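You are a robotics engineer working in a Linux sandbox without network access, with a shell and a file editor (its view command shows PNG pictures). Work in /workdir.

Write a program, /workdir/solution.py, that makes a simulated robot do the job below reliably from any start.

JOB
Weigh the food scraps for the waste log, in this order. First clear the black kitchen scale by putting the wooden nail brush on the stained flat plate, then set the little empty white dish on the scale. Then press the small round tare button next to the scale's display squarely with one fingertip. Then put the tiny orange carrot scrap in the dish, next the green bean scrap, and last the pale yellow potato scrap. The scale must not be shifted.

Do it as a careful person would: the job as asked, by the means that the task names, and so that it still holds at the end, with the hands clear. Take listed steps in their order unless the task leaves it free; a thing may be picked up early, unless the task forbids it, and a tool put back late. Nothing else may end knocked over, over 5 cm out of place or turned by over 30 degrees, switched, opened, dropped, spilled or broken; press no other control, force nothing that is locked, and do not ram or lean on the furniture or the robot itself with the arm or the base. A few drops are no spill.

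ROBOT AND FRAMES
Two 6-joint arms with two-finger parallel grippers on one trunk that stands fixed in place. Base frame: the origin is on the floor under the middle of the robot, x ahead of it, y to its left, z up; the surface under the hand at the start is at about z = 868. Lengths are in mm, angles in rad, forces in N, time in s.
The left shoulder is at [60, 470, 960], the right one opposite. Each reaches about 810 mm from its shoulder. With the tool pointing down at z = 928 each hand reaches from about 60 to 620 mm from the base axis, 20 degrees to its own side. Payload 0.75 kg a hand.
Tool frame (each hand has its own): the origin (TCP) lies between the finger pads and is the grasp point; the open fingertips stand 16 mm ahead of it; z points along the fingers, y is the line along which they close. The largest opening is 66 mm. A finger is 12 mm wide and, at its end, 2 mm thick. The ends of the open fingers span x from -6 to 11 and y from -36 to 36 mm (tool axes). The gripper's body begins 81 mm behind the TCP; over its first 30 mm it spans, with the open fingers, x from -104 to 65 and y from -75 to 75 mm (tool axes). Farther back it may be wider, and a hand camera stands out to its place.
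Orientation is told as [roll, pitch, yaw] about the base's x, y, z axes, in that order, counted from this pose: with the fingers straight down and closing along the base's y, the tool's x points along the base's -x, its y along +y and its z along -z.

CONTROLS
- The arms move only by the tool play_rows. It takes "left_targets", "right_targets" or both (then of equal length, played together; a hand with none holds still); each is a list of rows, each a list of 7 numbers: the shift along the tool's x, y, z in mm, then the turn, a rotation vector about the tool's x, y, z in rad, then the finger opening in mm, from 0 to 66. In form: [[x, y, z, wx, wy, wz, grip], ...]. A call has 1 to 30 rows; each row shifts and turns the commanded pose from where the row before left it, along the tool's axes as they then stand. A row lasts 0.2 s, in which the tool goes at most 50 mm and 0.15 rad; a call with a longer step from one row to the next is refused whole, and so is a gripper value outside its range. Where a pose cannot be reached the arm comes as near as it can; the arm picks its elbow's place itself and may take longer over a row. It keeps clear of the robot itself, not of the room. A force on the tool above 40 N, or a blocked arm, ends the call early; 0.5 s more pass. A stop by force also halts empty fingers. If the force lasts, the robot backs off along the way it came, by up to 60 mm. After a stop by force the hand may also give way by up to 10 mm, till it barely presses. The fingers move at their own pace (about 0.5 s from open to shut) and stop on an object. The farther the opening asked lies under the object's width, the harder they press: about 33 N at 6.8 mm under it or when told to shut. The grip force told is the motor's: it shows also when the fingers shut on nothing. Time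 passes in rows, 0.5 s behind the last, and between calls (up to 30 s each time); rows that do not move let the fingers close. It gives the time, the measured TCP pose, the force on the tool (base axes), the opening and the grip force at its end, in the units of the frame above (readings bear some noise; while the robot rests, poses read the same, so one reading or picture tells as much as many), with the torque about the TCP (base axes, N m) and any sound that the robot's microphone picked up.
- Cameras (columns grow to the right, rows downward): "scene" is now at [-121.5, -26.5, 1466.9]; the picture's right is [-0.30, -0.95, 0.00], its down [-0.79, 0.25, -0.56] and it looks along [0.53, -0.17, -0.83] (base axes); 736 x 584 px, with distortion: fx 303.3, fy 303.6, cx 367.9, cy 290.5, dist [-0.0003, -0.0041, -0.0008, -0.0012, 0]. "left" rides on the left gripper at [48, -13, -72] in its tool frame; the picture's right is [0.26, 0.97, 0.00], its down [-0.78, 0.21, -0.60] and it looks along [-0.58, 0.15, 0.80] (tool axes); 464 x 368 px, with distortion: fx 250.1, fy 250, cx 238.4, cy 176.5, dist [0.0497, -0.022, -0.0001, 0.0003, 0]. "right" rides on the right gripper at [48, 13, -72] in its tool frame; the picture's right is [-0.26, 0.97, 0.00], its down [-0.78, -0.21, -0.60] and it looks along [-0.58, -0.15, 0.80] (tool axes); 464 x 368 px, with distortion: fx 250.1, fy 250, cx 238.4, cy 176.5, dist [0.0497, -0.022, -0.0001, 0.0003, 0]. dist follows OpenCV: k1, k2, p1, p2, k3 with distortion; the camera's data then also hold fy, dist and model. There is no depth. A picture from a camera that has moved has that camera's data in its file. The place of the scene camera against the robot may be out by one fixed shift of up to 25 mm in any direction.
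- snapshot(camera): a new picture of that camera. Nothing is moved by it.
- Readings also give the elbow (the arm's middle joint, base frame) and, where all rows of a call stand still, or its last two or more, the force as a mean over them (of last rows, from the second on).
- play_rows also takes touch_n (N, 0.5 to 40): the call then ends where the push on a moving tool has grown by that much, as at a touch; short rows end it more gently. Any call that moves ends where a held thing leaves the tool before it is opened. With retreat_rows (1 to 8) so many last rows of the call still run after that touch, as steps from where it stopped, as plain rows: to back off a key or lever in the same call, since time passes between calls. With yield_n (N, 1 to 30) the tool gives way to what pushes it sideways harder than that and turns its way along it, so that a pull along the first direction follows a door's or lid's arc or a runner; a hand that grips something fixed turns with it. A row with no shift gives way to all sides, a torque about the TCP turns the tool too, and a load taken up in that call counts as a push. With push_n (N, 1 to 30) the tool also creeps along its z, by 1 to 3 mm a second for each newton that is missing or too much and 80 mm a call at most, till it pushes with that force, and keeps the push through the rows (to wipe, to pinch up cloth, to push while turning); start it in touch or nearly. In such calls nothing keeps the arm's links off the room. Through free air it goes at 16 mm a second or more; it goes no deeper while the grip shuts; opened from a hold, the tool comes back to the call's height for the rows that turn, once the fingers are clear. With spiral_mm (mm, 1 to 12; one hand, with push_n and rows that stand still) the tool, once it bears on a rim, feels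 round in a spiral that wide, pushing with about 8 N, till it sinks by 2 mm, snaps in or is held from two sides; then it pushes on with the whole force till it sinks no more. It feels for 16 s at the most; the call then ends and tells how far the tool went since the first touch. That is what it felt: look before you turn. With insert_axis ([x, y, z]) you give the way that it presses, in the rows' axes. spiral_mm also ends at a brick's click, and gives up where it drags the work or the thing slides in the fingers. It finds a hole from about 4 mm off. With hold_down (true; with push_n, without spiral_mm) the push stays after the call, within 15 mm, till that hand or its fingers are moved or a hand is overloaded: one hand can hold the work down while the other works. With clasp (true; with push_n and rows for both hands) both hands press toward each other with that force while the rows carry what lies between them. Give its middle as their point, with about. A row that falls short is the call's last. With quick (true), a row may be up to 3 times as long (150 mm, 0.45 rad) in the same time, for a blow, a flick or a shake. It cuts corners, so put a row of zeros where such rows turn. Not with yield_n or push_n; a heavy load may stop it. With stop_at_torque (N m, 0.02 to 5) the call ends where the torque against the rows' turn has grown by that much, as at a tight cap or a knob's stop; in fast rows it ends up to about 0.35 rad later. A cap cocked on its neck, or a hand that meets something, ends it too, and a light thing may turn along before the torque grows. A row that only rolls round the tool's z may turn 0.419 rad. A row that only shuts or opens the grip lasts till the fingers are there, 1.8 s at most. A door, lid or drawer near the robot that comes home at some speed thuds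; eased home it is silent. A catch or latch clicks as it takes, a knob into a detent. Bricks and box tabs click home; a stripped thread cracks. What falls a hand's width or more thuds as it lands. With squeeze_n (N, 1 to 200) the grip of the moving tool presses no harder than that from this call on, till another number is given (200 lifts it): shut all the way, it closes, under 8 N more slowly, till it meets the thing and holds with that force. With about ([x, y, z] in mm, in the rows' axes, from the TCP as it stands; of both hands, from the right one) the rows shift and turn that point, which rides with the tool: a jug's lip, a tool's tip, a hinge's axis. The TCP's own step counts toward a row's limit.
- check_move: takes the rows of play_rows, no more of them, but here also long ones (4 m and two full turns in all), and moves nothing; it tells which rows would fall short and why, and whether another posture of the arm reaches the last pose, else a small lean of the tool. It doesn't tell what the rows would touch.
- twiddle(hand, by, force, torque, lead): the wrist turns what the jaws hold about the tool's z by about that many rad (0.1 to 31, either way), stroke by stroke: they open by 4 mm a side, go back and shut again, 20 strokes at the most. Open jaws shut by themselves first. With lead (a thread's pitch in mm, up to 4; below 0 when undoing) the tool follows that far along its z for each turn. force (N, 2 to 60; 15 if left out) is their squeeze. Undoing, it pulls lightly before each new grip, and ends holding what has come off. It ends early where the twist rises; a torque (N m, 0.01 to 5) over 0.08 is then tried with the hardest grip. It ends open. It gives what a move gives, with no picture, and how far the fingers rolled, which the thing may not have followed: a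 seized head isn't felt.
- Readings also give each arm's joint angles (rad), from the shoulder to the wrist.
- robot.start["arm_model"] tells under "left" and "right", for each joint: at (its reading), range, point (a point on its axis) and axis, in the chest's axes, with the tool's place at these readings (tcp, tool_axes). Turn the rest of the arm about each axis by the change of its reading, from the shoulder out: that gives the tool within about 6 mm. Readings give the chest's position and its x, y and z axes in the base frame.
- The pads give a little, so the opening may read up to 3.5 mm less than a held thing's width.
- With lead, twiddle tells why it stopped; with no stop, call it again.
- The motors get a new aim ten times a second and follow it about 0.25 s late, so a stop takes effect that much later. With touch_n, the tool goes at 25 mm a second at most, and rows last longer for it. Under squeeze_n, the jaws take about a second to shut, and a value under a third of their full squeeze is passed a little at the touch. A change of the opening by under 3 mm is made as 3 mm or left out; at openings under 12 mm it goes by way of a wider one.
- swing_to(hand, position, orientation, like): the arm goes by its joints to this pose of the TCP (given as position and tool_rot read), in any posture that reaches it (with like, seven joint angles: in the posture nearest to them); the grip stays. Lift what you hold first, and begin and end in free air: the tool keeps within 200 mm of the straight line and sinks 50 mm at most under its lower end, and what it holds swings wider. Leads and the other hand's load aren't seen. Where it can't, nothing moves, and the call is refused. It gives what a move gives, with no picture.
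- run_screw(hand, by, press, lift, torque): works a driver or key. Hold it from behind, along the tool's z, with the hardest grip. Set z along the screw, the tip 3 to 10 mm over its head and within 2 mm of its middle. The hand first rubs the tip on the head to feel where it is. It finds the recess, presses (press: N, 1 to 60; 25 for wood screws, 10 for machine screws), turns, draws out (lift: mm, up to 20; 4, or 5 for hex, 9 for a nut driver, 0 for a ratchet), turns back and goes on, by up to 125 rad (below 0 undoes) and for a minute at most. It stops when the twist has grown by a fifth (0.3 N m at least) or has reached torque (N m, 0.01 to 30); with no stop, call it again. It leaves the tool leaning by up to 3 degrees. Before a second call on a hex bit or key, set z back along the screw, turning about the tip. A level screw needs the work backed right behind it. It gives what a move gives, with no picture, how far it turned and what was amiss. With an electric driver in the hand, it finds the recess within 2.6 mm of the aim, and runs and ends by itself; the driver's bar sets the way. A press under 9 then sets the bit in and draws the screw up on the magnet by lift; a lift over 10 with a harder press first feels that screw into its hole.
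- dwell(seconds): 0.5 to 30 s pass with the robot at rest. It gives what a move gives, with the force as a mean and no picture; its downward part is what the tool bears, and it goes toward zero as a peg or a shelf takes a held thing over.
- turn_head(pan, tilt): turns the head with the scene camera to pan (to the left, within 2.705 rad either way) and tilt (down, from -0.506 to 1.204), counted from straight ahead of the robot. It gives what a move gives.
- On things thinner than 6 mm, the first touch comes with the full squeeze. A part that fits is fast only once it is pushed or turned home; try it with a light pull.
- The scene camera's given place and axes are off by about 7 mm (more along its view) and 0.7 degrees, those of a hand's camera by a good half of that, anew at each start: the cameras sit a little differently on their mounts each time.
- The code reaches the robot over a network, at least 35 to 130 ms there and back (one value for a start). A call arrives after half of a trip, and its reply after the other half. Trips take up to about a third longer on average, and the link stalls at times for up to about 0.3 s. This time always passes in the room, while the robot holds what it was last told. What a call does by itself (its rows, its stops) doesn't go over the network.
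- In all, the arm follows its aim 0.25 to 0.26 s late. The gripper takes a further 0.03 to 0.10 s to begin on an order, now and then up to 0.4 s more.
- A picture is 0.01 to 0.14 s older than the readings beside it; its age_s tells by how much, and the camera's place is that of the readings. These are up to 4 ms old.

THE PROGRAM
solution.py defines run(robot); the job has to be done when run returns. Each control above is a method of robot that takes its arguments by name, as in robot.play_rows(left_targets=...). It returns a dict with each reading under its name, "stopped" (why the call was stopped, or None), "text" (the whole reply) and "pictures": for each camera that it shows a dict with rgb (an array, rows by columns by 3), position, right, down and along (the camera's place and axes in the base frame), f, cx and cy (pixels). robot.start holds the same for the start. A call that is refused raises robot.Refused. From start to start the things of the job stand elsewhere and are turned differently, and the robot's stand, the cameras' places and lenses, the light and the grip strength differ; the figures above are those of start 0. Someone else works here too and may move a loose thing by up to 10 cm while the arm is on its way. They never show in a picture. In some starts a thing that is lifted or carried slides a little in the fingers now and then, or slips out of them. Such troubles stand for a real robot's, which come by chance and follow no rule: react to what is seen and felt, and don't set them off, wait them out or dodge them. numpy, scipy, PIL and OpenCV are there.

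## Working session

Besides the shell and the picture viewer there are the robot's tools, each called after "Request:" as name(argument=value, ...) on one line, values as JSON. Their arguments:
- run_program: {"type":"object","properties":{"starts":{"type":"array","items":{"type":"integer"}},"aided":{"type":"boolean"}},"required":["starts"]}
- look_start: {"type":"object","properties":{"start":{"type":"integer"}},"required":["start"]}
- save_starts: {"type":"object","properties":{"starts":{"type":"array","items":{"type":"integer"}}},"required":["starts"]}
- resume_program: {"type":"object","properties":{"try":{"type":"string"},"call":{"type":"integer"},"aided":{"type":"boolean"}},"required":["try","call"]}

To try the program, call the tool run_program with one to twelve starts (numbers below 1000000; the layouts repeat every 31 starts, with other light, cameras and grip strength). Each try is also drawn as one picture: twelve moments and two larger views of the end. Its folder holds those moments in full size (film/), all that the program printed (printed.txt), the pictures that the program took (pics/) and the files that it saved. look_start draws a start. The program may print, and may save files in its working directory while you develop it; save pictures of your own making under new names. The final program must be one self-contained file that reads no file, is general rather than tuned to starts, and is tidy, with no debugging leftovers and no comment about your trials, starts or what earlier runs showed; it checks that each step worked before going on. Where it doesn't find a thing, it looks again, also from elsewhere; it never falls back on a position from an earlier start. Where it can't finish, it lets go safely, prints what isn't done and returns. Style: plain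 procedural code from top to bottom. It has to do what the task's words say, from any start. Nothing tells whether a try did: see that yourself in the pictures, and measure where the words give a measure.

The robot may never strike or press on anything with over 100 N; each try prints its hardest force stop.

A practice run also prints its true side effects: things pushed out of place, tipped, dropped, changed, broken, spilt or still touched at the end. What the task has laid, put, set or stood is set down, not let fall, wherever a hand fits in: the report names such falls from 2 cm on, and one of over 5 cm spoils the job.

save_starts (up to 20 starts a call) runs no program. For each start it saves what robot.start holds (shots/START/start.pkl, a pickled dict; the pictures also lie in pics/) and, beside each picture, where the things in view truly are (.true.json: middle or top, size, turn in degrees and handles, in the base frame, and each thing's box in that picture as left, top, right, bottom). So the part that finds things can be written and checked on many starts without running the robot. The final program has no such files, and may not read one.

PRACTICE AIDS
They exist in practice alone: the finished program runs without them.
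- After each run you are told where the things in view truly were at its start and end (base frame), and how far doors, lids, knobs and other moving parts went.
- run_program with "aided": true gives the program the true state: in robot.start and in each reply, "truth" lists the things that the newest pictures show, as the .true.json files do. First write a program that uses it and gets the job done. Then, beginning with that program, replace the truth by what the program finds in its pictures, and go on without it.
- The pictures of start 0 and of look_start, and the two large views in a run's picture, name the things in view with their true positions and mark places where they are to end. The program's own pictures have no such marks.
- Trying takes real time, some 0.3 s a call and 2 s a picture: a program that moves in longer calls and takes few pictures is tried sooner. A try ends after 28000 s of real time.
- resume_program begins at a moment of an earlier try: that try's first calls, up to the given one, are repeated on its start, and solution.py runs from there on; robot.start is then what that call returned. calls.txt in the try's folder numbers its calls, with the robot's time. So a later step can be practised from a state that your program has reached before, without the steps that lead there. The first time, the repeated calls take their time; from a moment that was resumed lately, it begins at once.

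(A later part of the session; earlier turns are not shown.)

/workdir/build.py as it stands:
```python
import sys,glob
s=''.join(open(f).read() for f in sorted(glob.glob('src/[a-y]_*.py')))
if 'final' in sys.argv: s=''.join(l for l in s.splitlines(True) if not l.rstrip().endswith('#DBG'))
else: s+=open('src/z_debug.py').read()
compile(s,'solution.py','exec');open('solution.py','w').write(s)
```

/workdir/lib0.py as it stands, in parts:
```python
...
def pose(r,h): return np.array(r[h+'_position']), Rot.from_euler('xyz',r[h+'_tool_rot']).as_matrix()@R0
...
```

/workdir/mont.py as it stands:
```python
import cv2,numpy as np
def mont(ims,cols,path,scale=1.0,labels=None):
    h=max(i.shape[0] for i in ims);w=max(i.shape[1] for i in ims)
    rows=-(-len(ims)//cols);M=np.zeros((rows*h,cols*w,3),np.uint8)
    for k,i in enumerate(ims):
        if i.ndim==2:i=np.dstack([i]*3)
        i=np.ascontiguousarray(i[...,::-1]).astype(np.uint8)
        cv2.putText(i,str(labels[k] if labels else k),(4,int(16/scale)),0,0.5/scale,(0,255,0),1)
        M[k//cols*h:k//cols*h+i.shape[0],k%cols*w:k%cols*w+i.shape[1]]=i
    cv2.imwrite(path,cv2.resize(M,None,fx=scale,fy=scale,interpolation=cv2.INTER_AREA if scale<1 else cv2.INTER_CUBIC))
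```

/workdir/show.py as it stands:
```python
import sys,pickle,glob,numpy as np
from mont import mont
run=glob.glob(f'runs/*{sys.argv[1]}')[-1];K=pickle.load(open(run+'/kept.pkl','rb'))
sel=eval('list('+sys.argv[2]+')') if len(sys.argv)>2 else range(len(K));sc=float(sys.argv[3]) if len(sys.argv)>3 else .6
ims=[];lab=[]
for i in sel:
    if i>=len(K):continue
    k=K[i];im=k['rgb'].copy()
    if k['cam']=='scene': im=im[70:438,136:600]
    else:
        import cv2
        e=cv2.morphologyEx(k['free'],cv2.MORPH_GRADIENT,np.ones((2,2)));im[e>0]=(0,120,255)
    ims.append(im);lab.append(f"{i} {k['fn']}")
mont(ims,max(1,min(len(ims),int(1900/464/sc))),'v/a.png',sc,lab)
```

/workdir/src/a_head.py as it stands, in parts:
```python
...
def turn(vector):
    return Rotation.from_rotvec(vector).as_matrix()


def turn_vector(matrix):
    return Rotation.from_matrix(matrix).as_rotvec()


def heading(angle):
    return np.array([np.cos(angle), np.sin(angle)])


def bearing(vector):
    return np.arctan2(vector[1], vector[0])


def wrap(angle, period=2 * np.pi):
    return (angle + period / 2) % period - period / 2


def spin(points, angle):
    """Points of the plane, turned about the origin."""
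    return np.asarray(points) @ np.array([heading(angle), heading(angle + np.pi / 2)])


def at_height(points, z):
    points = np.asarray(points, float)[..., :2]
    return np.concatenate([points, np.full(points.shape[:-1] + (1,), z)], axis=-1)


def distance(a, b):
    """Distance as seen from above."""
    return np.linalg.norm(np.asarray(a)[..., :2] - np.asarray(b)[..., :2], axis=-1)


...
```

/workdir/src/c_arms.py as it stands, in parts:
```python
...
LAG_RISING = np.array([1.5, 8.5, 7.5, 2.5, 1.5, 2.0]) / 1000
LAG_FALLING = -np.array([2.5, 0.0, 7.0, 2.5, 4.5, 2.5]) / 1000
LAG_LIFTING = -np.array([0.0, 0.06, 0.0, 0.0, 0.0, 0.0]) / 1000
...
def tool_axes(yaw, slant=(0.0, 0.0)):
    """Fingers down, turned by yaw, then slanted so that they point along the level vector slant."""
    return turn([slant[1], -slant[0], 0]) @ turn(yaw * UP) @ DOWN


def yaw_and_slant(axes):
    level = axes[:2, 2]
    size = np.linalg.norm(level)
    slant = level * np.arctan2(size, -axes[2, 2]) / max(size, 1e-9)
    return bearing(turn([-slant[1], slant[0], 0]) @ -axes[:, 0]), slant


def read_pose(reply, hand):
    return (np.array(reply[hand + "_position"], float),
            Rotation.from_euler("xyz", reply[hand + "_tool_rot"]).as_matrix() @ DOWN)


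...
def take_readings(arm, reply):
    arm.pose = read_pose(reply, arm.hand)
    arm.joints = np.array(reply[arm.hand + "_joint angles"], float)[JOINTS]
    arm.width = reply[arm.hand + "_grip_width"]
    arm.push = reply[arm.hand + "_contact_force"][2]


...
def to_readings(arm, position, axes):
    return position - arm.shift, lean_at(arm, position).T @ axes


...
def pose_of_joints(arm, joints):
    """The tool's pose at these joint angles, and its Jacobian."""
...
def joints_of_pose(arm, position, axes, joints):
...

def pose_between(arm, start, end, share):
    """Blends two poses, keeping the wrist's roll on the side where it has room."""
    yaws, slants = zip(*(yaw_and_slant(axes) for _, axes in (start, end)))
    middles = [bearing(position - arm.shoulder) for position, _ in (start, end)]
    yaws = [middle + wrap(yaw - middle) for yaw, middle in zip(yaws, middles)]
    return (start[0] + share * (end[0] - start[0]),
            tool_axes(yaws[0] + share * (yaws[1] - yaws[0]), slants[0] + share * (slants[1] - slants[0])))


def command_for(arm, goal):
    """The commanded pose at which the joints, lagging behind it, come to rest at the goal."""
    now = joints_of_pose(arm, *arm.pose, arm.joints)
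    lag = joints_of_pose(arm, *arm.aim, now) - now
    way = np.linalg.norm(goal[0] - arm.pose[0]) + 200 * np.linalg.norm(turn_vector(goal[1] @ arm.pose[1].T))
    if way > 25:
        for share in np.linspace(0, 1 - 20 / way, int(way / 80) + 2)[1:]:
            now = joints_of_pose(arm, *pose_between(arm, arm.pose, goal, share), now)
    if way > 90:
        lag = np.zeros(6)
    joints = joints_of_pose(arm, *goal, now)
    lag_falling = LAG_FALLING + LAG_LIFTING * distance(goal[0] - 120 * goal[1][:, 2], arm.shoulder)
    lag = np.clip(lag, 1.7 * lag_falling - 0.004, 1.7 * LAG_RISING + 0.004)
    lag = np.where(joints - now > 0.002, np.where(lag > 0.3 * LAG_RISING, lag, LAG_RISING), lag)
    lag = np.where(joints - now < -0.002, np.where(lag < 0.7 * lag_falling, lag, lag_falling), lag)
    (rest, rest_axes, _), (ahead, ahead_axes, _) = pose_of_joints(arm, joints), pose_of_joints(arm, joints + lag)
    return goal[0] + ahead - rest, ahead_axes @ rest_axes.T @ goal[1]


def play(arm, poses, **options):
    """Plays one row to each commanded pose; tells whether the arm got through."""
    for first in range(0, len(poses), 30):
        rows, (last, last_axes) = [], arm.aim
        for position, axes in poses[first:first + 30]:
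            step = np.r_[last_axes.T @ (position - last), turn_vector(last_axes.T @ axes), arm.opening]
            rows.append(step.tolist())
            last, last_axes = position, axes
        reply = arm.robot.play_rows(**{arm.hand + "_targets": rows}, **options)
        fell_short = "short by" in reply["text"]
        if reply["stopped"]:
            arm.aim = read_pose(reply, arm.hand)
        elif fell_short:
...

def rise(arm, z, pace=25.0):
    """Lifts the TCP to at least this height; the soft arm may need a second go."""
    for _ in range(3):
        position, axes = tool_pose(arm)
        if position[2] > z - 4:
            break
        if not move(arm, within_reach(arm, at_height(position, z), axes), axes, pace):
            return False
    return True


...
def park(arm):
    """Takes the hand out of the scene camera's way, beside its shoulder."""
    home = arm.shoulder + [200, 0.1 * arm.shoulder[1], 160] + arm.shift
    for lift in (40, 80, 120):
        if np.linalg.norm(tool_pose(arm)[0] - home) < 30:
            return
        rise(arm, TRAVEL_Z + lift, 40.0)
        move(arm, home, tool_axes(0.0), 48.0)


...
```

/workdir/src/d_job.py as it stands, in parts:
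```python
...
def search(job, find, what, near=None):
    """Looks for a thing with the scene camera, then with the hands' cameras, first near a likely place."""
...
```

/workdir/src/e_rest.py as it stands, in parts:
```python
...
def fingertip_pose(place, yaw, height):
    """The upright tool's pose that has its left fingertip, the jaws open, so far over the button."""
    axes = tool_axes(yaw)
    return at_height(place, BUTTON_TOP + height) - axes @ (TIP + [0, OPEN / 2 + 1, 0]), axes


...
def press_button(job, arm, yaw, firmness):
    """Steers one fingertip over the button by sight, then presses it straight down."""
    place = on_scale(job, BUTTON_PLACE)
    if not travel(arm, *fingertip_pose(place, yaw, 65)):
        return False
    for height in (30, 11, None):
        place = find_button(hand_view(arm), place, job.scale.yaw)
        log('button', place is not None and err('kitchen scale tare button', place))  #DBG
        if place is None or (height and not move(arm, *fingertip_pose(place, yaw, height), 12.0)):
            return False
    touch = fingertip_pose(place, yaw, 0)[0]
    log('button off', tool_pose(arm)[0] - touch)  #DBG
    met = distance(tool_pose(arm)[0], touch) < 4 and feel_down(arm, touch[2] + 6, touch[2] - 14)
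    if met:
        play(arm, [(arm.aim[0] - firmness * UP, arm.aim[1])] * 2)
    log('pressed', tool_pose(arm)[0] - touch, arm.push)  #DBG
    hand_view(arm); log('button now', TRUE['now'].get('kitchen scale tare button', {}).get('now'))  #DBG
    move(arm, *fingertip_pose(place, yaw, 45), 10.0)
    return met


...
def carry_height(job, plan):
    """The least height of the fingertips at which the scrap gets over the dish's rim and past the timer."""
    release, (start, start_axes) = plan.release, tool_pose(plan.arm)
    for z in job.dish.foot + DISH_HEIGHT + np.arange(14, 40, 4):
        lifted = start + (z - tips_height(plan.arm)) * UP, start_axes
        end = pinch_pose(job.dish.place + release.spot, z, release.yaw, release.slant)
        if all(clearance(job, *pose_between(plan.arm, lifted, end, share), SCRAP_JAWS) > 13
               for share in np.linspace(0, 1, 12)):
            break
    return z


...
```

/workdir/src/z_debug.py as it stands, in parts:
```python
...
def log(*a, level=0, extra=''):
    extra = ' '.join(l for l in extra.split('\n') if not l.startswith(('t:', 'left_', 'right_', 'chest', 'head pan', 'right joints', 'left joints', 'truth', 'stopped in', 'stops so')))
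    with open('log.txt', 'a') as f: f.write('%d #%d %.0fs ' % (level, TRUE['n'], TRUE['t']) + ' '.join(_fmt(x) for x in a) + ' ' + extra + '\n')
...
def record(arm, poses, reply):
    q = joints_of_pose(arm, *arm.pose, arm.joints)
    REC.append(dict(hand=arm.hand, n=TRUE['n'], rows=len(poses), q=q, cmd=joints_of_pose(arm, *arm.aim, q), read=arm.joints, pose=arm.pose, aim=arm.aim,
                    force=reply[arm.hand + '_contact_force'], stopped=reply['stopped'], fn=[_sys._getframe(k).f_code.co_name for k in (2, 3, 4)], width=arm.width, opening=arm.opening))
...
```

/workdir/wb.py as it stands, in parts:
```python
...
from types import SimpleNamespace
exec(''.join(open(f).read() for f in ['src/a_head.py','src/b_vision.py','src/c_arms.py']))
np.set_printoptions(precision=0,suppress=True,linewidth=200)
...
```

Request:
run_program(starts=[1,2,5,8], aided=true)

```text
start 1: the program ran to its end; ended at 722 s after 549 calls; force stops 0; side effects: carrot scrap was let fall 2 cm into its place; picture: runs/012_start1/film.png
truly, at the start (base frame, mm): nail brush middle [371.0, -10.0, 903.0], turned -76.0 degrees; used plate middle [600.0, -25.0, 878.0], turned -90.0 degrees; tablet dish middle [412.0, 202.0, 883.0], turned -105.0 degrees; kitchen scale pan top [371.0, -10.0, 886.0], turned -76.0 degrees; kitchen scale tare button middle [284.0, -88.0, 887.0], slid to -0.0 (shut 0.0, open 2.0); carrot scrap middle [515.0, -175.0, 871.0], turned 65.0 degrees; bean scrap middle [327.0, -230.0, 871.0], turned 87.0 degrees; potato scrap middle [479.0, -245.0, 871.0], turned -125.0 degrees; kitchen scale middle [354.0, -14.0, 877.0], turned -76.0 degrees; dial middle [340.0, -305.0, 916.0], turned to 0.0 degrees (shut 0.0, open 355.0); kitchen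 timer middle [340.0, -305.0, 885.0], turned -90.0 degrees; top bench drawer unit drawer middle [518.0, 100.0, 744.0], slid to 0.0 (shut 0.0, open 475.0)
truly, at the end (base frame, mm): nail brush middle [597.0, -19.0, 891.0], turned -137.0 degrees; used plate middle [600.0, -25.0, 878.0], turned -90.0 degrees; tablet dish middle [365.0, -14.0, 901.0], turned -85.0 degrees; kitchen scale pan top [372.0, -10.0, 886.0], turned -76.0 degrees; kitchen scale tare button middle [284.0, -88.0, 887.0], slid to -0.0 (shut 0.0, open 2.0); carrot scrap middle [387.0, -6.0, 897.0], turned -78.0 degrees; bean scrap middle [375.0, 6.0, 897.0], turned 48.0 degrees; potato scrap middle [402.0, -25.0, 897.0], turned 62.0 degrees; kitchen scale middle [354.0, -14.0, 877.0], turned -76.0 degrees; dial middle [340.0, -305.0, 916.0], turned to 0.0 degrees (shut 0.0, open 355.0); kitchen timer middle [340.0, -305.0, 885.0], turned -90.0 degrees
truly, parts that move: kitchen scale tare button slides from 0 (shut) to 2 (open) mm: -0 at the start, -0 to 2 on the way, -0 at the end; dial turns from 0 (shut) to 355 (open) degrees: 0 at the start, 0 to 0 on the way, 0 at the end; top bench drawer unit drawer slides from 0 (shut) to 475 (open) mm: 0 at the start, 0 to 0 on the way, 0 at the end; second bench drawer unit drawer slides from 0 (shut) to 475 (open) mm: 0 at the start, 0 to 0 on the way, 0 at the end; red stop button slides from 0 (shut) to 4 (open) mm: -0 at the start, -0 to -0 on the way, -0 at the end; green wash button slides from 0 (shut) to 4 (open) mm: -0 at the start, -0 to -0 on the way, -0 at the end; left bench cupboard door turns from 0 (shut) to 108 (open) degrees: 0 at the start, 0 to 0 on the way, 0 at the end
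Done: the brush is on the plate, the scale is tared and the three scraps are in the dish.

start 2: the program ran to its end; ended at 342 s after 259 calls; force stops 0; side effects: none; picture: runs/012_start2/film.png
truly, at the start (base frame, mm): nail brush middle [379.0, -49.0, 903.0], turned -101.0 degrees; used plate middle [645.0, -64.0, 878.0], turned -177.0 degrees; tablet dish middle [408.0, 195.0, 883.0], turned -35.0 degrees; kitchen scale pan top [379.0, -49.0, 886.0], turned -101.0 degrees; kitchen scale tare button middle [266.0, -82.0, 887.0], slid to -0.0 (shut 0.0, open 2.0); carrot scrap middle [393.0, -317.0, 871.0], turned -114.0 degrees; bean scrap middle [291.0, -293.0, 871.0], turned 118.0 degrees; potato scrap middle [448.0, -238.0, 871.0], turned -76.0 degrees; kitchen scale middle [361.0, -45.0, 877.0], turned -101.0 degrees; dial middle [290.0, -371.0, 916.0], turned to 0.0 degrees (shut 0.0, open 355.0); kitchen timer middle [290.0, -371.0, 885.0], turned -90.0 degrees; top bench drawer unit drawer middle [468.0, 150.0, 744.0], slid to 0.0 (shut 0.0, open 475.0)
truly, at the end (base frame, mm): nail brush middle [637.0, -63.0, 891.0], turned -147.0 degrees; used plate middle [645.0, -64.0, 878.0], turned -177.0 degrees; tablet dish middle [389.0, -46.0, 901.0], turned -50.0 degrees; kitchen scale pan top [379.0, -49.0, 886.0], turned -101.0 degrees; kitchen scale tare button middle [266.0, -82.0, 887.0], slid to -0.0 (shut 0.0, open 2.0); carrot scrap middle [376.0, -61.0, 897.0], turned -118.0 degrees; bean scrap middle [396.0, -19.0, 897.0], turned 77.0 degrees; potato scrap middle [387.0, -41.0, 897.0], turned -139.0 degrees; kitchen scale middle [361.0, -45.0, 877.0], turned -101.0 degrees; dial middle [290.0, -371.0,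 916.0], turned to 0.0 degrees (shut 0.0, open 355.0); kitchen timer middle [290.0, -371.0, 885.0], turned -90.0 degrees
truly, parts that move: kitchen scale tare button slides from 0 (shut) to 2 (open) mm: -0 at the start, -0 to 2 on the way, -0 at the end; dial turns from 0 (shut) to 355 (open) degrees: 0 at the start, 0 to 0 on the way, 0 at the end; top bench drawer unit drawer slides from 0 (shut) to 475 (open) mm: 0 at the start, 0 to 0 on the way, 0 at the end; second bench drawer unit drawer slides from 0 (shut) to 475 (open) mm: 0 at the start, 0 to 0 on the way, 0 at the end; red stop button slides from 0 (shut) to 4 (open) mm: -0 at the start, -0 to -0 on the way, -0 at the end; green wash button slides from 0 (shut) to 4 (open) mm: -0 at the start, -0 to -0 on the way, -0 at the end; belt switch turns from 0 (shut) to 50 (open) degrees: 0 at the start, 0 to 0 on the way, 0 at the end; left bench cupboard door turns from 0 (shut) to 108 (open) degrees: 0 at the start, 0 to 0 on the way, 0 at the end
Done: the brush is on the plate, the scale is tared and the three scraps are in the dish.

start 5: the program ran to its end; ended at 398 s after 298 calls; force stops 0; side effects: none; picture: runs/012_start5/film.png
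truly, at the start (base frame, mm): nail brush middle [330.0, 20.0, 903.0], turned -84.0 degrees; used plate middle [583.0, 60.0, 878.0], turned 94.0 degrees; tablet dish middle [395.0, 315.0, 883.0], turned 175.0 degrees; kitchen scale pan top [330.0, 20.0, 886.0], turned -84.0 degrees; kitchen scale tare button middle [233.0, -46.0, 887.0], slid to -0.0 (shut 0.0, open 2.0); carrot scrap middle [340.0, -125.0, 871.0], turned -26.0 degrees; bean scrap middle [364.0, -207.0, 871.0], turned -109.0 degrees; potato scrap middle [394.0, -224.0, 871.0], turned -65.0 degrees; kitchen scale middle [312.0, 18.0, 877.0], turned -84.0 degrees; dial middle [290.0, -233.0, 916.0], turned to 0.0 degrees (shut 0.0, open 355.0); kitchen timer middle [290.0, -233.0, 885.0], turned -90.0 degrees; top bench drawer unit drawer middle [468.0, 200.0, 744.0], slid to 0.0 (shut 0.0, open 475.0)
truly, at the end (base frame, mm): nail brush middle [588.0, 68.0, 891.0], turned -40.0 degrees; used plate middle [583.0, 60.0, 878.0], turned 94.0 degrees; tablet dish middle [337.0, 25.0, 901.0], turned 149.0 degrees; kitchen scale pan top [330.0, 20.0, 886.0], turned -84.0 degrees; kitchen scale tare button middle [233.0, -46.0, 887.0], slid to -0.0 (shut 0.0, open 2.0); carrot scrap middle [361.0, 47.0, 897.0], turned 75.0 degrees; bean scrap middle [329.0, 8.0, 897.0], turned -61.0 degrees; potato scrap middle [340.0, 24.0, 897.0], turned 41.0 degrees; kitchen scale middle [312.0, 18.0, 877.0], turned -84.0 degrees; dial middle [290.0, -233.0, 916.0], turned to 0.0 degrees (shut 0.0, open 355.0); kitchen timer middle [290.0, -233.0, 885.0], turned -90.0 degrees
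truly, parts that move: kitchen scale tare button slides from 0 (shut) to 2 (open) mm: -0 at the start, -0 to 2 on the way, -0 at the end; dial turns from 0 (shut) to 355 (open) degrees: 0 at the start, 0 to 0 on the way, 0 at the end; top bench drawer unit drawer slides from 0 (shut) to 475 (open) mm: 0 at the start, 0 to 0 on the way, 0 at the end; second bench drawer unit drawer slides from 0 (shut) to 475 (open) mm: 0 at the start, 0 to 0 on the way, 0 at the end; red stop button slides from 0 (shut) to 4 (open) mm: -0 at the start, -0 to -0 on the way, -0 at the end; green wash button slides from 0 (shut) to 4 (open) mm: -0 at the start, -0 to -0 on the way, -0 at the end; belt switch turns from 0 (shut) to 50 (open) degrees: 0 at the start, 0 to 0 on the way, 0 at the end; left bench cupboard door turns from 0 (shut) to 108 (open) degrees: 0 at the start, 0 to 0 on the way, 0 at the end
Done: the brush is on the plate, the scale is tared and the three scraps are in the dish.

start 8: the program ran to its end; ended at 392 s after 304 calls; force stops 0; side effects: none; picture: runs/012_start8/film.png
truly, at the start (base frame, mm): nail brush middle [366.0, 48.0, 903.0], turned -91.0 degrees; used plate middle [600.0, 66.0, 878.0], turned -90.0 degrees; tablet dish middle [463.0, 270.0, 883.0], turned -61.0 degrees; kitchen scale pan top [366.0, 48.0, 886.0], turned -91.0 degrees; kitchen scale tare button middle [261.0, -5.0, 887.0], slid to -0.0 (shut 0.0, open 2.0); carrot scrap middle [271.0, -61.0, 871.0], turned 161.0 degrees; bean scrap middle [429.0, -194.0, 871.0], turned -40.0 degrees; potato scrap middle [454.0, -287.0, 871.0], turned 106.0 degrees; kitchen scale middle [348.0, 48.0, 877.0], turned -91.0 degrees; dial middle [340.0, -214.0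, 916.0], turned to 0.0 degrees (shut 0.0, open 355.0); kitchen timer middle [340.0, -214.0, 885.0], turned -90.0 degrees; top bench drawer unit drawer middle [518.0, 200.0, 744.0], slid to 0.0 (shut 0.0, open 475.0)
truly, at the end (base frame, mm): nail brush middle [603.0, 66.0, 891.0], turned -36.0 degrees; used plate middle [600.0, 66.0, 878.0], turned -90.0 degrees; tablet dish middle [373.0, 35.0, 901.0], turned -86.0 degrees; kitchen scale pan top [366.0, 48.0, 886.0], turned -91.0 degrees; kitchen scale tare button middle [261.0, -5.0, 887.0], slid to -0.0 (shut 0.0, open 2.0); carrot scrap middle [393.0, 59.0, 897.0], turned 123.0 degrees; bean scrap middle [372.0, 26.0, 897.0], turned 59.0 degrees; potato scrap middle [376.0, 39.0, 897.0], turned -180.0 degrees; kitchen scale middle [348.0, 48.0, 877.0], turned -91.0 degrees; dial middle [340.0, -214.0, 916.0], turned to 0.0 degrees (shut 0.0, open 355.0); kitchen timer middle [340.0, -214.0, 885.0], turned -90.0 degrees
truly, parts that move: kitchen scale tare button slides from 0 (shut) to 2 (open) mm: -0 at the start, -0 to 2 on the way, -0 at the end; dial turns from 0 (shut) to 355 (open) degrees: 0 at the start, 0 to 0 on the way, 0 at the end; top bench drawer unit drawer slides from 0 (shut) to 475 (open) mm: 0 at the start, 0 to 0 on the way, 0 at the end; second bench drawer unit drawer slides from 0 (shut) to 475 (open) mm: 0 at the start, 0 to 0 on the way, 0 at the end; red stop button slides from 0 (shut) to 4 (open) mm: -0 at the start, -0 to -0 on the way, -0 at the end; green wash button slides from 0 (shut) to 4 (open) mm: -0 at the start, -0 to -0 on the way, -0 at the end; belt switch turns from 0 (shut) to 50 (open) degrees: 0 at the start, 0 to 0 on the way, 0 at the end; third bench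 drawer unit drawer slides from 0 (shut) to 475 (open) mm: 0 at the start, 0 to 0 on the way, 0 at the end
Done: the brush is on the plate, the scale is tared and the three scraps are in the dish.
```

```bash
cd /workdir && grep '^0' runs/012_start1/log.txt | cut -c3-230 | sed -n '6,140p'
```

```text
#17 34s plate e[4.9 3.1] brush e[10.2  1.8] apart 224.17 
#17 34s brush plan right [104.6  40. ] 8 6.73 
#20 42s brush seen (e[12.8  1.6] 99.47 894.02 0.96) 
#22 44s brush seen (e[12.5  0.5] 98.86 893.98 0.97) 
#25 48s brush grip 35.10 [ 0.4  1.8 -0.2] 
#41 66s touch right at 914.3 in 913.79 874.79 steps [ 0.2  0.5  0.3 -0.1  0.2  0.1  0.1 -0. ] trail 19.37 push 12.60 inf 
#49 78s plate e[4.7 3.2] brush e[8.4 1.7] apart 4.58 
#50 78s dish e[-1.9 -1.2] 868.00 off pan 213.79 
#50 78s dish plan left -36.68 153.71 
#53 84s dish seen (e[-0.   1.4] 0.52) 
#53 84s adopt left q 1.02 share 0.52 lean [ 2.9 -0.9  0. ] shift [14.5 -2.5  3.8] vs truth [-1.  -7.7  3.8] dyaw 0.62 
#55 88s dish still ([ 1.2 -1.2] 0.21) 
#58 92s no touch left 898.82 steps [0.8 1.3] 
#60 93s dish grip 7.40 [ 3.4  1.6 -1.4] 
#64 101s dish carried [365.0, -9.0, 925.0] tilt 2 z [908.0, 942.0] 
#76 112s touch left at 917.8 in 926.12 887.12 steps [0.6 1.1 1.4 1.5 1.3 0.2 0.1 0.2] trail 11.33 push 9.80 6.40 
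#78 113s dish set [362.0, -11.0, 904.0] tilt 5 z [882.0, 926.0] 
#83 122s dish e[6.2 3.1] 886.00 off pan 3.31 
#87 130s button score 0.88 
#87 130s button e[1.6 4.5] 
#89 132s button score 0.83 
#89 132s button e[2.5 4.3] 
#91 134s button score 0.65 
#91 134s button False 
#94 138s adopt right q 0.96 share 0.87 lean [-3.3  1.6  0. ] shift [20.   6.2 -0.6] vs truth [ 4.4  1.  -0.6] dyaw 11.42 
#97 142s button score 0.90 
#97 142s button e[2.1 4.2] 
#99 144s button score 0.88 
#99 144s button e[2.6 3.9] 
#101 146s button score 0.46 
#101 146s button False 
#104 151s adopt right q 0.96 share 0.87 lean [-3.3  1.6  0. ] shift [19.9  6.1 -0.1] vs truth [ 4.4  0.9 -0.1] dyaw 11.46 
#107 154s button score 0.85 
#107 154s button e[1.3 5.7] 
#109 157s button score 0.83 
#109 157s button e[1.8 5.4] 
#111 158s button score 0.81 
#111 158s button e[2.6 5.6] 
#111 158s button off [-2.1  1.   9.9] 
#118 164s play right 1 [ 300.5 -112.2  896.9] [0.8 2.  8.1] [0.2, 0.6, 7.6] 65.90  heard: click
#120 166s touch right at 904.2 in 911.00 891.00 steps [1.4 1.3 1.8 1.7 0.8 0.9 0.6 0.1] trail 10.40 push 15.20 7.00 
#121 167s pressed [-1.6  0.5 -0.9] 17.00 
#122 167s button now 2.00 
#127 175s text 28.00 
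#131 182s dish e[6.3 3.2] 886.00 off pan 3.21 
#132 182s scraps carrot [('carrot', 'e[9.3 1. ]', 0.41), ('potato', 'e[8.6 1.1]', 0.28), ('bean', 'e[8.5 0.2]', 0.27)] 
#132 182s scrap plan right [  32.7 -138.8    0.    20. ] reach 11.88 54.96 room 34.53 12.32 
#136 191s scrap seen 32 (e[3.2 2.2] (16.83 10.82) 25.39 0.67) 
#138 193s scrap seen 13 (e[3.5 1.5] (16.85 10.93) 25.01 0.67) 
#147 202s touch right at 885.9 in 892.00 870.00 steps [ 0.4 -0.   1.2  1.2  2.2  0.2  0.3  0.1] trail 8.72 push 12.50 1.80 
#147 202s z fix -1.90 -0.10 
#149 203s scrap seen 0 (e[2.7 0.9] (16.72 10.55) 24.47 0.65) 
#149 203s off -1.37 -0.59 
#150 205s pinch 9.70 
#151 205s carry z 929.00 
#154 213s dish under None 
#168 231s touch right at 883.8 in 893.21 854.21 steps [0.5 1.2 1.4 2.4 0.3 2.3 0.3 0.1] trail 9.23 push 13.50 4.60 
#174 242s in dish [] 
#176 246s dish e[4.8 1.3] 886.00 off pan 69.55 
#176 246s dish plan left -59.89 155.31 
#179 252s dish seen (e[4.2 1.7] 0.43) 
#179 252s adopt left q 0.89 share 0.43 lean [ 2.9 -1.3  0. ] shift [14.5 -2.5  2.2] vs truth [-1.  -7.7  2.2] dyaw -0.01 
#181 256s dish still ([ 1.9 -0.8] 0.36) 
#186 261s no touch left 917.17 steps [-0.3  0.5  0.7  1.4] 
#188 263s dish grip 7.60 [-0.  -1.6  0.5] 
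#192 268s dish carried [369.0, -13.0, 926.0] tilt 1 z [909.0, 943.0] 
#209 283s touch left at 915.9 in 926.07 887.07 steps [ 0.5  0.7  0.4  0.7  0.4  0.4  0.2 -0. ] trail 14.55 push 11.20 4.50 
#211 283s dish set [369.0, -13.0, 901.0] tilt 1 z [885.0, 917.0] 
#216 293s dish e[4.8 1.8] 886.00 off pan 2.88 
#217 293s scraps carrot [('carrot', 'e[9.3 1. ]', 0.41), ('potato', 'e[8.6 1.1]', 0.29), ('bean', 'e[8.5 0.2]', 0.28)] 
#217 293s scrap plan right [  18.2 -162.2    0.    20. ] reach 13.05 53.29 room 29.00 12.32 
#221 303s scrap seen 32 (e[2.6 2. ] (16.67 10.65) 25.39 0.67) 
#223 304s scrap seen 13 (e[2.9 1.4] (16.70 10.81) 24.93 0.67) 
#250 327s touch right at 884.1 in 892.00 870.00 steps [-0.   0.4 -0.   0.1 -0.  -0.  -0.   0.1] trail 6.97 push 14.80 1.00 
#250 327s z fix 0.20 -1.99 
#252 328s scrap seen 0 (e[3.4 1.1] (16.78 10.65) 24.33 0.64) 
#252 328s off -0.11 -2.35 
#253 330s pinch 10.60 
#254 330s carry z 929.00 
#256 337s play right 17 [424.5 -56.  936.9] [0. 0. 0.] [-8.4, -9.4, -3.4] 0.00 stopped in row 10 (right hand): the held thing left the tool; the commanded pose is now the measured one 
#260 343s in dish [] 
#262 348s dish e[5.7 2.7] 886.00 off pan 5.05 
#263 348s scraps carrot [('carrot', 'e[8.2 2. ]', 0.39), ('potato', 'e[8.6 1.1]', 0.28), ('bean', 'e[8.5 0.2]', 0.28)] 
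#263 348s scrap plan right [70.6 69.9  0.  20. ] reach 34.54 51.39 room 20.89 12.31 
#267 357s scrap seen 32 (e[1.6 2.7] (17.45 10.15) 25.44 0.67) 
#269 359s scrap seen 13 (e[1.9 2.1] (17.77 9.86) 24.95 0.67) 
#281 370s touch right at 884.1 in 892.00 870.00 steps [ 1.2  1.6  1.   1.1  2.5  0.5  0.1 -0. ] trail 12.45 push 13.30 2.80 
#281 370s z fix -0.09 -1.79 
#283 371s scrap seen 0 (e[2.2 2. ] (18.16 9.70) 24.40 0.67) 
#283 371s off 1.95 -0.33 
#284 373s pinch 10.30 
#285 373s carry z 929.00 
#288 380s dish under None 
#303 398s touch right at 884.0 in 893.32 854.32 steps [ 3.   1.   1.2  0.8  1.7  0.4  0.1 -0. ] trail 13.98 push 15.20 5.40 
#308 408s in dish [] 
#310 412s dish e[4.9 0.5] 886.00 off pan 55.37 
#310 412s dish plan left -58.95 153.16 
#313 419s dish seen (e[4.5 1.7] 0.44) 
#313 419s adopt left q 0.93 share 0.44 lean [ 3.6 -1.4  0. ] shift [14.5 -2.5  1.3] vs truth [-1.  -7.7  1.3] dyaw -0.02 
#315 422s dish still ([ 1.1 -1.6] 0.33) 
#322 430s no touch left 916.43 steps [-0.1  0.4  0.9 -0.2  1.8  1.5] 
#324 431s dish grip 8.30 [-0.3 -1.9  1.7] 
#328 436s dish carried [369.0, -15.0, 928.0] tilt 3 z [908.0, 948.0] 
#348 454s touch left at 914.1 in 925.23 886.23 steps [0.7 0.2 0.5 0.8 0.5 0.7 0.3 0.2] trail 17.91 push 13.70 5.60 
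#350 454s dish set [369.0, -16.0, 901.0] tilt 0 z [886.0, 916.0] 
#355 464s dish e[5.5 1.2] 886.00 off pan 5.30 
#356 464s scraps carrot [('carrot', 'e[9.5 1.7]', 0.39), ('potato', 'e[8.6 1.1]', 0.28), ('bean', 'e[8.5 0.2]', 0.27)] 
#356 464s scrap plan right [70.2 80.6  0.  20. ] reach 35.53 54.97 room 22.00 12.30 
#360 474s scrap seen 32 (e[1.8 2.3] (17.30 10.19) 25.34 0.67) 
#362 476s scrap seen 13 (e[1.9 1.7] (17.65 9.94) 25.19 0.67) 
#377 489s touch right at 884.1 in 892.00 870.00 steps [ 0.8  1.7  1.2  0.3  1.7  0.1 -0.  -0. ] trail 15.59 push 17.40 9.30 
#377 489s z fix -0.04 -1.88 
#379 490s scrap seen 0 (e[2.7 0.9] (18.25 9.64) 24.35 0.67) 
#379 490s off 2.32 -0.92 
#380 492s pinch 6.30 
#381 492s carry z 929.00 
#382 495s play right 13 [ 449.6 -133.9  899. ] [0. 0. 0.] [-1.3, -0.7, -0.1] 0.00 stopped in row 5 (right hand): the held thing left the tool; the commanded pose is now the measured one 
#386 503s in dish [] 
#388 508s dish e[5.5 1.2] 886.00 off pan 5.32 
#389 508s scraps carrot [('carrot', 'e[8.8 1.2]', 0.35), ('potato', 'e[8.7 0.8]', 0.29), ('bean', 'e[8.5 0.2]', 0.28)] 
#389 508s scrap plan right [70.1 76.2  0.  20. ] reach 36.27 55.01 room 22.00 12.30 
#393 516s scrap seen 32 (e[1.5 2. ] (17.27 10.19) 25.46 0.67) 
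#395 519s scrap seen 13 (e[1.9 1.5] (17.72 9.96) 25.16 0.67) 
#408 530s touch right at 884.1 in 892.00 870.00 steps [ 1.1  2.1  2.4  1.4  1.6  0.1 -0.   0.1] trail 13.30 push 14.50 8.10 
#408 530s z fix -0.07 -1.93 
#410 531s scrap seen 0 (e[2.4 1.2] (18.23 9.64) 24.24 0.67) 
#410 531s off 1.36 -2.10 
#411 534s pinch 8.80 
#412 534s carry z 929.00 
#414 540s play right 12 [387.7 -10.3 935.3] [0. 0. 0.] [7.2, 8.8, 3.4] 0.00 stopped in row 10 (right hand): the held thing left the tool; the commanded pose is now the measured one 
#418 547s in dish [('carrot', array([-9. , -3.5]), 25, 0.64)] 
#420 552s dish e[5.9 1.9] 886.00 off pan 4.37 
#421 552s scraps bean [('carrot', 'e[7.7 1.7]', 0.46), ('potato', 'e[8.7 0.8]', 0.29), ('bean', 'e[8.5 0.2]', 0.28)] 
#421 552s scrap plan right [86.4 88.8  0.  20. ] reach 184.74 54.74 room 16.97 12.31 
#425 561s scrap seen 32 (e[-0.2  3.1] (16.53 10.08) 80.67 0.45) 
```

```bash
cd /workdir && awk '/#150 /,/#157 /' runs/012_start1/log.txt | cut -c1-200; awk '/#253 /,/#257 /' runs/012_start1/log.txt | cut -c1-200;  awk '/#411 /,/#415 /' runs/012_start1/log.txt | cut -c1-200; grep "pic.*put_scrap\|pic.*take_scrap\|pic.*press_b" runs/012_start1/log.txt | awk '{printf "%s:%s:%s ", $2,$5,$7}'
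```

```text
2 #150 205s play right 3 [ 516. -173.  885.] [-2.7  5.6  1.2] [-4.1, -0.7, 3.6] 9.70  
0 #150 205s pinch 9.70 
1 #151 205s pic 40 right take_scrap 
0 #151 205s carry z 929.00 
2 #152 209s play right 14 [ 516.8 -171.4  968.6] [ -1.7  -0.6 -21. ] [-0.1, 0.6, -7.7] 9.70  
1 #152 209s moved right [ 533.2 -161.3  946.9] err [ 1.8 -4.6 -1.3] [-0.3  0.1 -0.3] tries 1 
2 #153 213s play right 17 [373.5   5.7 946.4] [  1.3  -3.3 -12.9] [2.2, 2.1, -3.2] 9.50  
1 #153 213s moved right [394.4  12.4 946.9] err [  0.4  -3.9 -15.4] [-1.6  0.7 -0.1] tries 1 
1 #154 213s pic 41 right put_scrap 
0 #154 213s dish under None 
1 #155 213s pic 42 scene put_scrap 
2 #156 216s play right 5 [373.1   5.2 967.7] [ -0.7  -2.2 -22.8] [0.7, 0.1, -8.3] 9.50  
1 #156 216s moved right [394.7   8.5 945.2] err [-2.4  0.6 -2.3] [-0.1  0.3  0.2] tries 1 
2 #157 220s play right 17 [ 515.2 -168.4  944.7] [-2.7  0.6  3. ] [-23.6, -14.2, -5.3] 9.50  
2 #253 330s play right 3 [ 512.7 -169.3  885.1] [-0.2  1.4  1.6] [-13.5, -9.1, -0.1] 10.60  
0 #253 330s pinch 10.60 
1 #254 330s pic 56 right take_scrap 
0 #254 330s carry z 929.00 
2 #255 334s play right 14 [ 514.2 -168.3  968.3] [ -0.8   0.3 -18.7] [18.9, 10.5, 0.2] 10.60  
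1 #255 334s moved right [ 532.4 -161.8  946.9] err [ 0.9 -0.1  0.9] [-0.1 -0.   0.2] tries 1 
0 #256 337s play right 17 [424.5 -56.  936.9] [0. 0. 0.] [-8.4, -9.4, -3.4] 0.00 stopped in row 10 (right hand): the held thing left the tool; the commanded pose is now the measured one 
2 #257 338s play right 3 [424.5 -56.  936.9] [ 0.  -0.7  0. ] [-9.9, -9.2, -4.2] 22.00  
2 #411 534s play right 3 [ 450.9 -130.8  885. ] [ 0.1 -1.2  1.9] [-2.2, -0.3, 1.0] 8.80  
0 #411 534s pinch 8.80 
1 #412 534s pic 86 right take_scrap 
0 #412 534s carry z 929.00 
2 #413 537s play right 13 [ 451.4 -130.4  967. ] [ -0.7  -1.6 -16.2] [2.2, 1.8, -7.5] 8.80  
1 #413 537s moved right [ 470.9 -125.9  946.9] err [-0.3  0.   1.9] [ 0.1 -0.1  0.2] tries 1 
0 #414 540s play right 12 [387.7 -10.3 935.3] [0. 0. 0.] [7.2, 8.8, 3.4] 0.00 stopped in row 10 (right hand): the held thing left the tool; the commanded pose is now the measured one 
2 #415 541s play right 3 [387.7 -10.3 935.3] [ 0.1 -0.5 -0.2] [-2.9, -4.0, -1.9] 22.00  
#87:22:press_button #89:23:press_button #91:24:press_button #97:26:press_button #99:27:press_button #101:28:press_button #107:30:press_button #109:31:press_button #111:32:press_button #122:33:press_button #136:37:take_scrap #138:38:take_scrap #149:39:take_scrap #151:40:take_scrap #154:41:put_scrap #155:42:put_scrap #221:53:take_scrap #223:54:take_scrap #252:55:take_scrap #254:56:take_scrap #267:60:take_scrap #269:61:take_scrap #283:62:take_scrap #285:63:take_scrap #288:64:put_scrap #289:65:put_scrap #360:76:take_scrap #362:77:take_scrap #379:78:take_scrap #381:79:take_scrap #393:83:take_scrap #395:84:take_scrap #410:85:take_scrap #412:86:take_scrap #425:90:take_scrap #427:91:take_scrap #441:92:take_scrap #443:93:take_scrap #446:94:put_scrap #457:95:put_scrap #472:101:take_scrap #474:102:take_scrap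 #487:103:take_scrap #489:104:take_scrap #502:108:take_scrap #504:109:take_scrap #519:110:take_scrap #521:111:take_scrap #524:112:put_scrap #534:113:put_scrap 
```

```bash
cd /workdir && python3 show.py 012_start1 "[24,28,32,39,40,41,42,64,65,79,94,112]" 0.8
```

```text
(no output)
```

View /workdir/v/a.png

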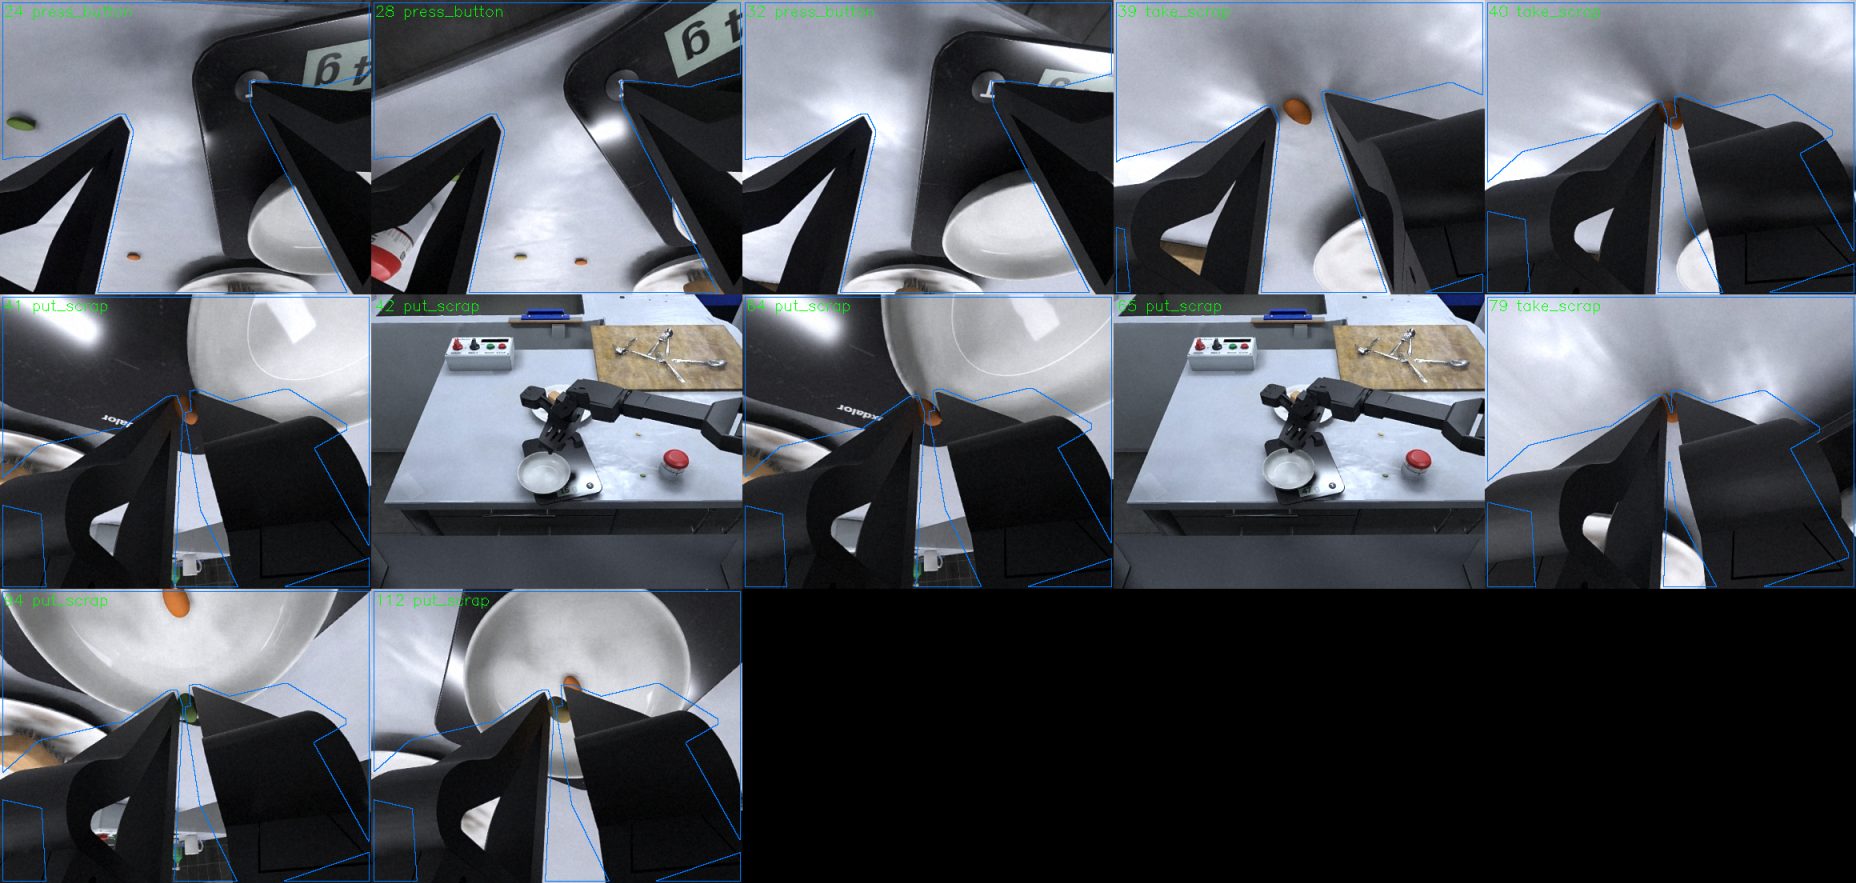

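```bash
cd /workdir && grep -h "dish under\|release at\|pinch \|off -\|off [0-9]\|stopped" runs/012_start[258]/log.txt | cut -c3-120 | awk '{$2="";printf "%s |", $0} END {print ""}'; python3 - <<'E'
s=open('src/c_arms.py').read()
a=s.index('def pose_between(');b=s.index('def rise(')
new='''def pose_between(arm, start, end, share):
    """Blends two poses by way of an arc about the shoulder, along which each joint turns one way."""
    ends = []
    for position, axes in (start, end):
        way, (yaw, slant) = bearing(position - arm.shoulder), yaw_and_slant(axes)
        ends.append(np.r_[way, distance(position, arm.shoulder), position[2], wrap(yaw - way), spin(slant, -way)])
    way, radius, z, roll, *slant = ends[0] + share * (ends[1] - ends[0])
    return at_height(arm.shoulder[:2] + radius * heading(way), z), tool_axes(way + roll, spin(slant, way))


def commands_to(arm, goal, pace):
    """Commanded poses that ease the tool to the goal, each joint's lag allowed for all along the way."""
    marks = [pose_between(arm, arm.pose, goal, share) for share in np.linspace(0, 1, 5)]
    length = sum(np.linalg.norm(b[0] - a[0]) for a, b in zip(marks, marks[1:]))
    sweep = sum(np.linalg.norm(turn_vector(b[1] @ a[1].T)) for a, b in zip(marks, marks[1:]))
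    count = int(1.6 * max(length / pace, sweep / 0.11)) + 2
    joints = resting = joints_of_pose(arm, *arm.pose, arm.joints)
    lag = felt = joints_of_pose(arm, *arm.aim, joints) - joints
    commands = []
    for share in (1 - np.cos(np.linspace(0, np.pi, count + 1)[1:])) / 2:
        position, axes = pose_between(arm, arm.pose, goal, share)
        joints = joints_of_pose(arm, position, axes, joints)
        rising, falling = LAG_RISING, LAG_FALLING + LAG_LIFTING * distance(position - 120 * axes[:, 2], arm.shoulder)
        if length + 200 * sweep < 90:
            known = np.clip(felt, 1.7 * falling - 0.004, 1.7 * rising + 0.004)
            rising = np.where(known > 0.3 * rising, known, rising)
            falling = np.where(known < 0.7 * falling, known, falling)
        turning = np.abs(joints - resting) > 0.002
        lag = np.where(turning, np.where(joints > resting, rising, falling), np.clip(lag, falling, rising))
        resting = np.where(turning, joints, resting)
        (here, here_axes, _), (ahead, ahead_axes, _) = pose_of_joints(arm, joints), pose_of_joints(arm, joints + lag)
        commands.append((position + ahead - here, ahead_axes @ here_axes.T @ axes))
    return commands + commands[-1:]


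def play(arm, poses, **options):
    """Plays rows through the commanded poses; tells whether the arm got to the last one."""
    steps, (last, last_axes) = [], arm.aim
    for position, axes in poses:
        shift, twist = position - last, turn_vector(last_axes.T @ axes)
        parts = int(max(np.linalg.norm(shift) / 49, np.linalg.norm(twist) / 0.147)) + 1
        for _ in range(parts):
            row = np.r_[last_axes.T @ shift / parts, twist / parts, arm.opening].tolist()
            last, last_axes = last + shift / parts, last_axes @ turn(twist / parts)
            steps.append((row, (last, last_axes)))
    for first in range(0, len(steps), 30):
        rows, aims = zip(*steps[first:first + 30])
        reply = arm.robot.play_rows(**{arm.hand + "_targets": list(rows)}, **options)
        fell_short = "short by" in reply["text"]
        if reply["stopped"]:
            arm.aim = read_pose(reply, arm.hand)
        else:
            arm.aim = commands_to(arm, read_pose(reply, arm.hand), 40.0)[-1] if fell_short else aims[-1]
        take_readings(arm, reply)
        log('play', arm.hand, len(rows), arm.aim[0], arm.pose[0] - arm.aim[0], reply[arm.hand + '_contact_force'], arm.width, reply['stopped'] or '', level=0 if reply['stopped'] or 'short' in reply['text'] or 'sound' in reply['text'] or 'heard' in reply['text'] else 2, extra=reply['text'])  #DBG
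        record(arm, rows, reply)  #DBG
        if reply["stopped"] or fell_short:
            return False
    return True


def move(arm, position, axes, pace=40.0):
    """Eases the tool to a pose on the map, at most pace mm a row; tells whether it got through."""
    goal = to_readings(arm, position, axes)
    for _ in range(3):
        if not play(arm, commands_to(arm, goal, pace)):
            return False
        if distance(arm.pose[0], goal[0]) < 5:
            break
    log('moved', arm.hand, _sys._getframe(1).f_code.co_name, position, 'err', arm.pose[0] - goal[0], np.degrees(turn_vector(arm.pose[1] @ goal[1].T)), 'tries', _ + 1, level=1)  #DBG
    return True


'''
s=s[:a]+new+s[b:]
s=s.replace("move(arm, home, tool_axes(0.0), 48.0)","move(arm, home, tool_axes(0.0))")
open('src/c_arms.py','w').write(s)
s=open('src/e_rest.py').read()
s=s.replace("for height in (30, 11, None):","for height in (30, 11):").replace("if place is None or (height and not move(arm, *fingertip_pose(place, yaw, height), 12.0)):","if place is None or not move(arm, *fingertip_pose(place, yaw, height), 12.0):")
s=s.replace("np.arange(14, 40, 4)","np.arange(17, 42, 4)")
open('src/e_rest.py','w').write(s)
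E
cat > me.py <<'E'
import re,glob,sys,numpy as np,collections
np.set_printoptions(precision=1,suppress=True,linewidth=200)
D=collections.defaultdict(list)
for d in sum([glob.glob(f'runs/{a}*') for a in sys.argv[1:]],[]):
    for l in open(d+'/log.txt'):
        m=re.search(r'moved \w+ (\w+)? ?\[.*?\] err \[(.*?)\].*tries (\d)',l)
        if m: D[m[1]].append([*map(float,m[2].split()),int(m[3])])
for k,v in D.items():
    v=np.array(v);h=np.hypot(v[:,0],v[:,1]);print(k,len(v),'xy 50/95/max',np.percentile(h,[50,95,100]),'z min/5/50/95/max',np.percentile(v[:,2],[0,5,50,95,100]),'retries',int((v[:,3]>1).sum()))
E
python3 me.py 012; python3 build.py
```

```text
#141  off -1.82 -0.24 |#142  pinch 10.70 |#146  dish under ([ 4.1 -5.7] 0.31 0.82) |#159  release at [-1.4 -1.8 -1.3] 10.70 |#188  off -0.74 0.13 |#189  pinch 9.80 |#193  dish under None |#208  release at [-1.6 0.6 -2.6] 9.80 |#239  off 0.30 -1.39 |#240  pinch 10.20 |#244  dish under ([ 5.3 -6.5] 0.24 0.48) |#245  play right 8 [390.9 -50.6 920.9] [0. 0. 0.] [-6.0, -6.8, -3.2] 0.00 stopped in row 8 (right hand): the held |#180  off -2.40 0.91 |#181  pinch 9.40 |#185  dish under ([ 9.5 -11.2] 0.27 -1.62) |#188  play right 1 [347.4 49.5 920.7] [0. 0. 0.] [0.5, 2.0, -0.1] 0.00 stopped in row 1 (right hand): the held th |#189  release at [ 0.6 0.6 10.5] 0.00 |#219  off 0.15 0.52 |#220  pinch 14.70 |#224  dish under ([ 6.1 -9.8] 0.36 0.03) |#237  release at [-0.6 -2.1 2. ] 14.70 |#265  off -0.12 -2.57 |#266  pinch 10.80 |#270  dish under ([ 7. -10.4] 0.31 -1.04) |#283  release at [-0.9 -1.8 1.2] 10.80 |#146  off 0.86 0.21 |#147  pinch 16.00 |#151  dish under ([-1.6 -4.3] 0.30 1.28) |#179  release at [ 2.9 2.6 -1.1] 16.00 |#210  off -0.27 -1.17 |#211  pinch 8.60 |#215  dish under None |#228  release at [ 1.3 2.7 -0.6] 8.60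 |#257  off -2.28 -0.10 |#258  pinch 13.10 |#262  dish under ([-4.2 -8.1] 0.24 -0.15) |#287  release at [ 1. 4.9 -0.8] 12.50 |
None 388 xy 50/95/max [1.2 3.4 4.9] z min/5/50/95/max [-16.   -5.5  -0.1   3.1   5.7] retries 1
```

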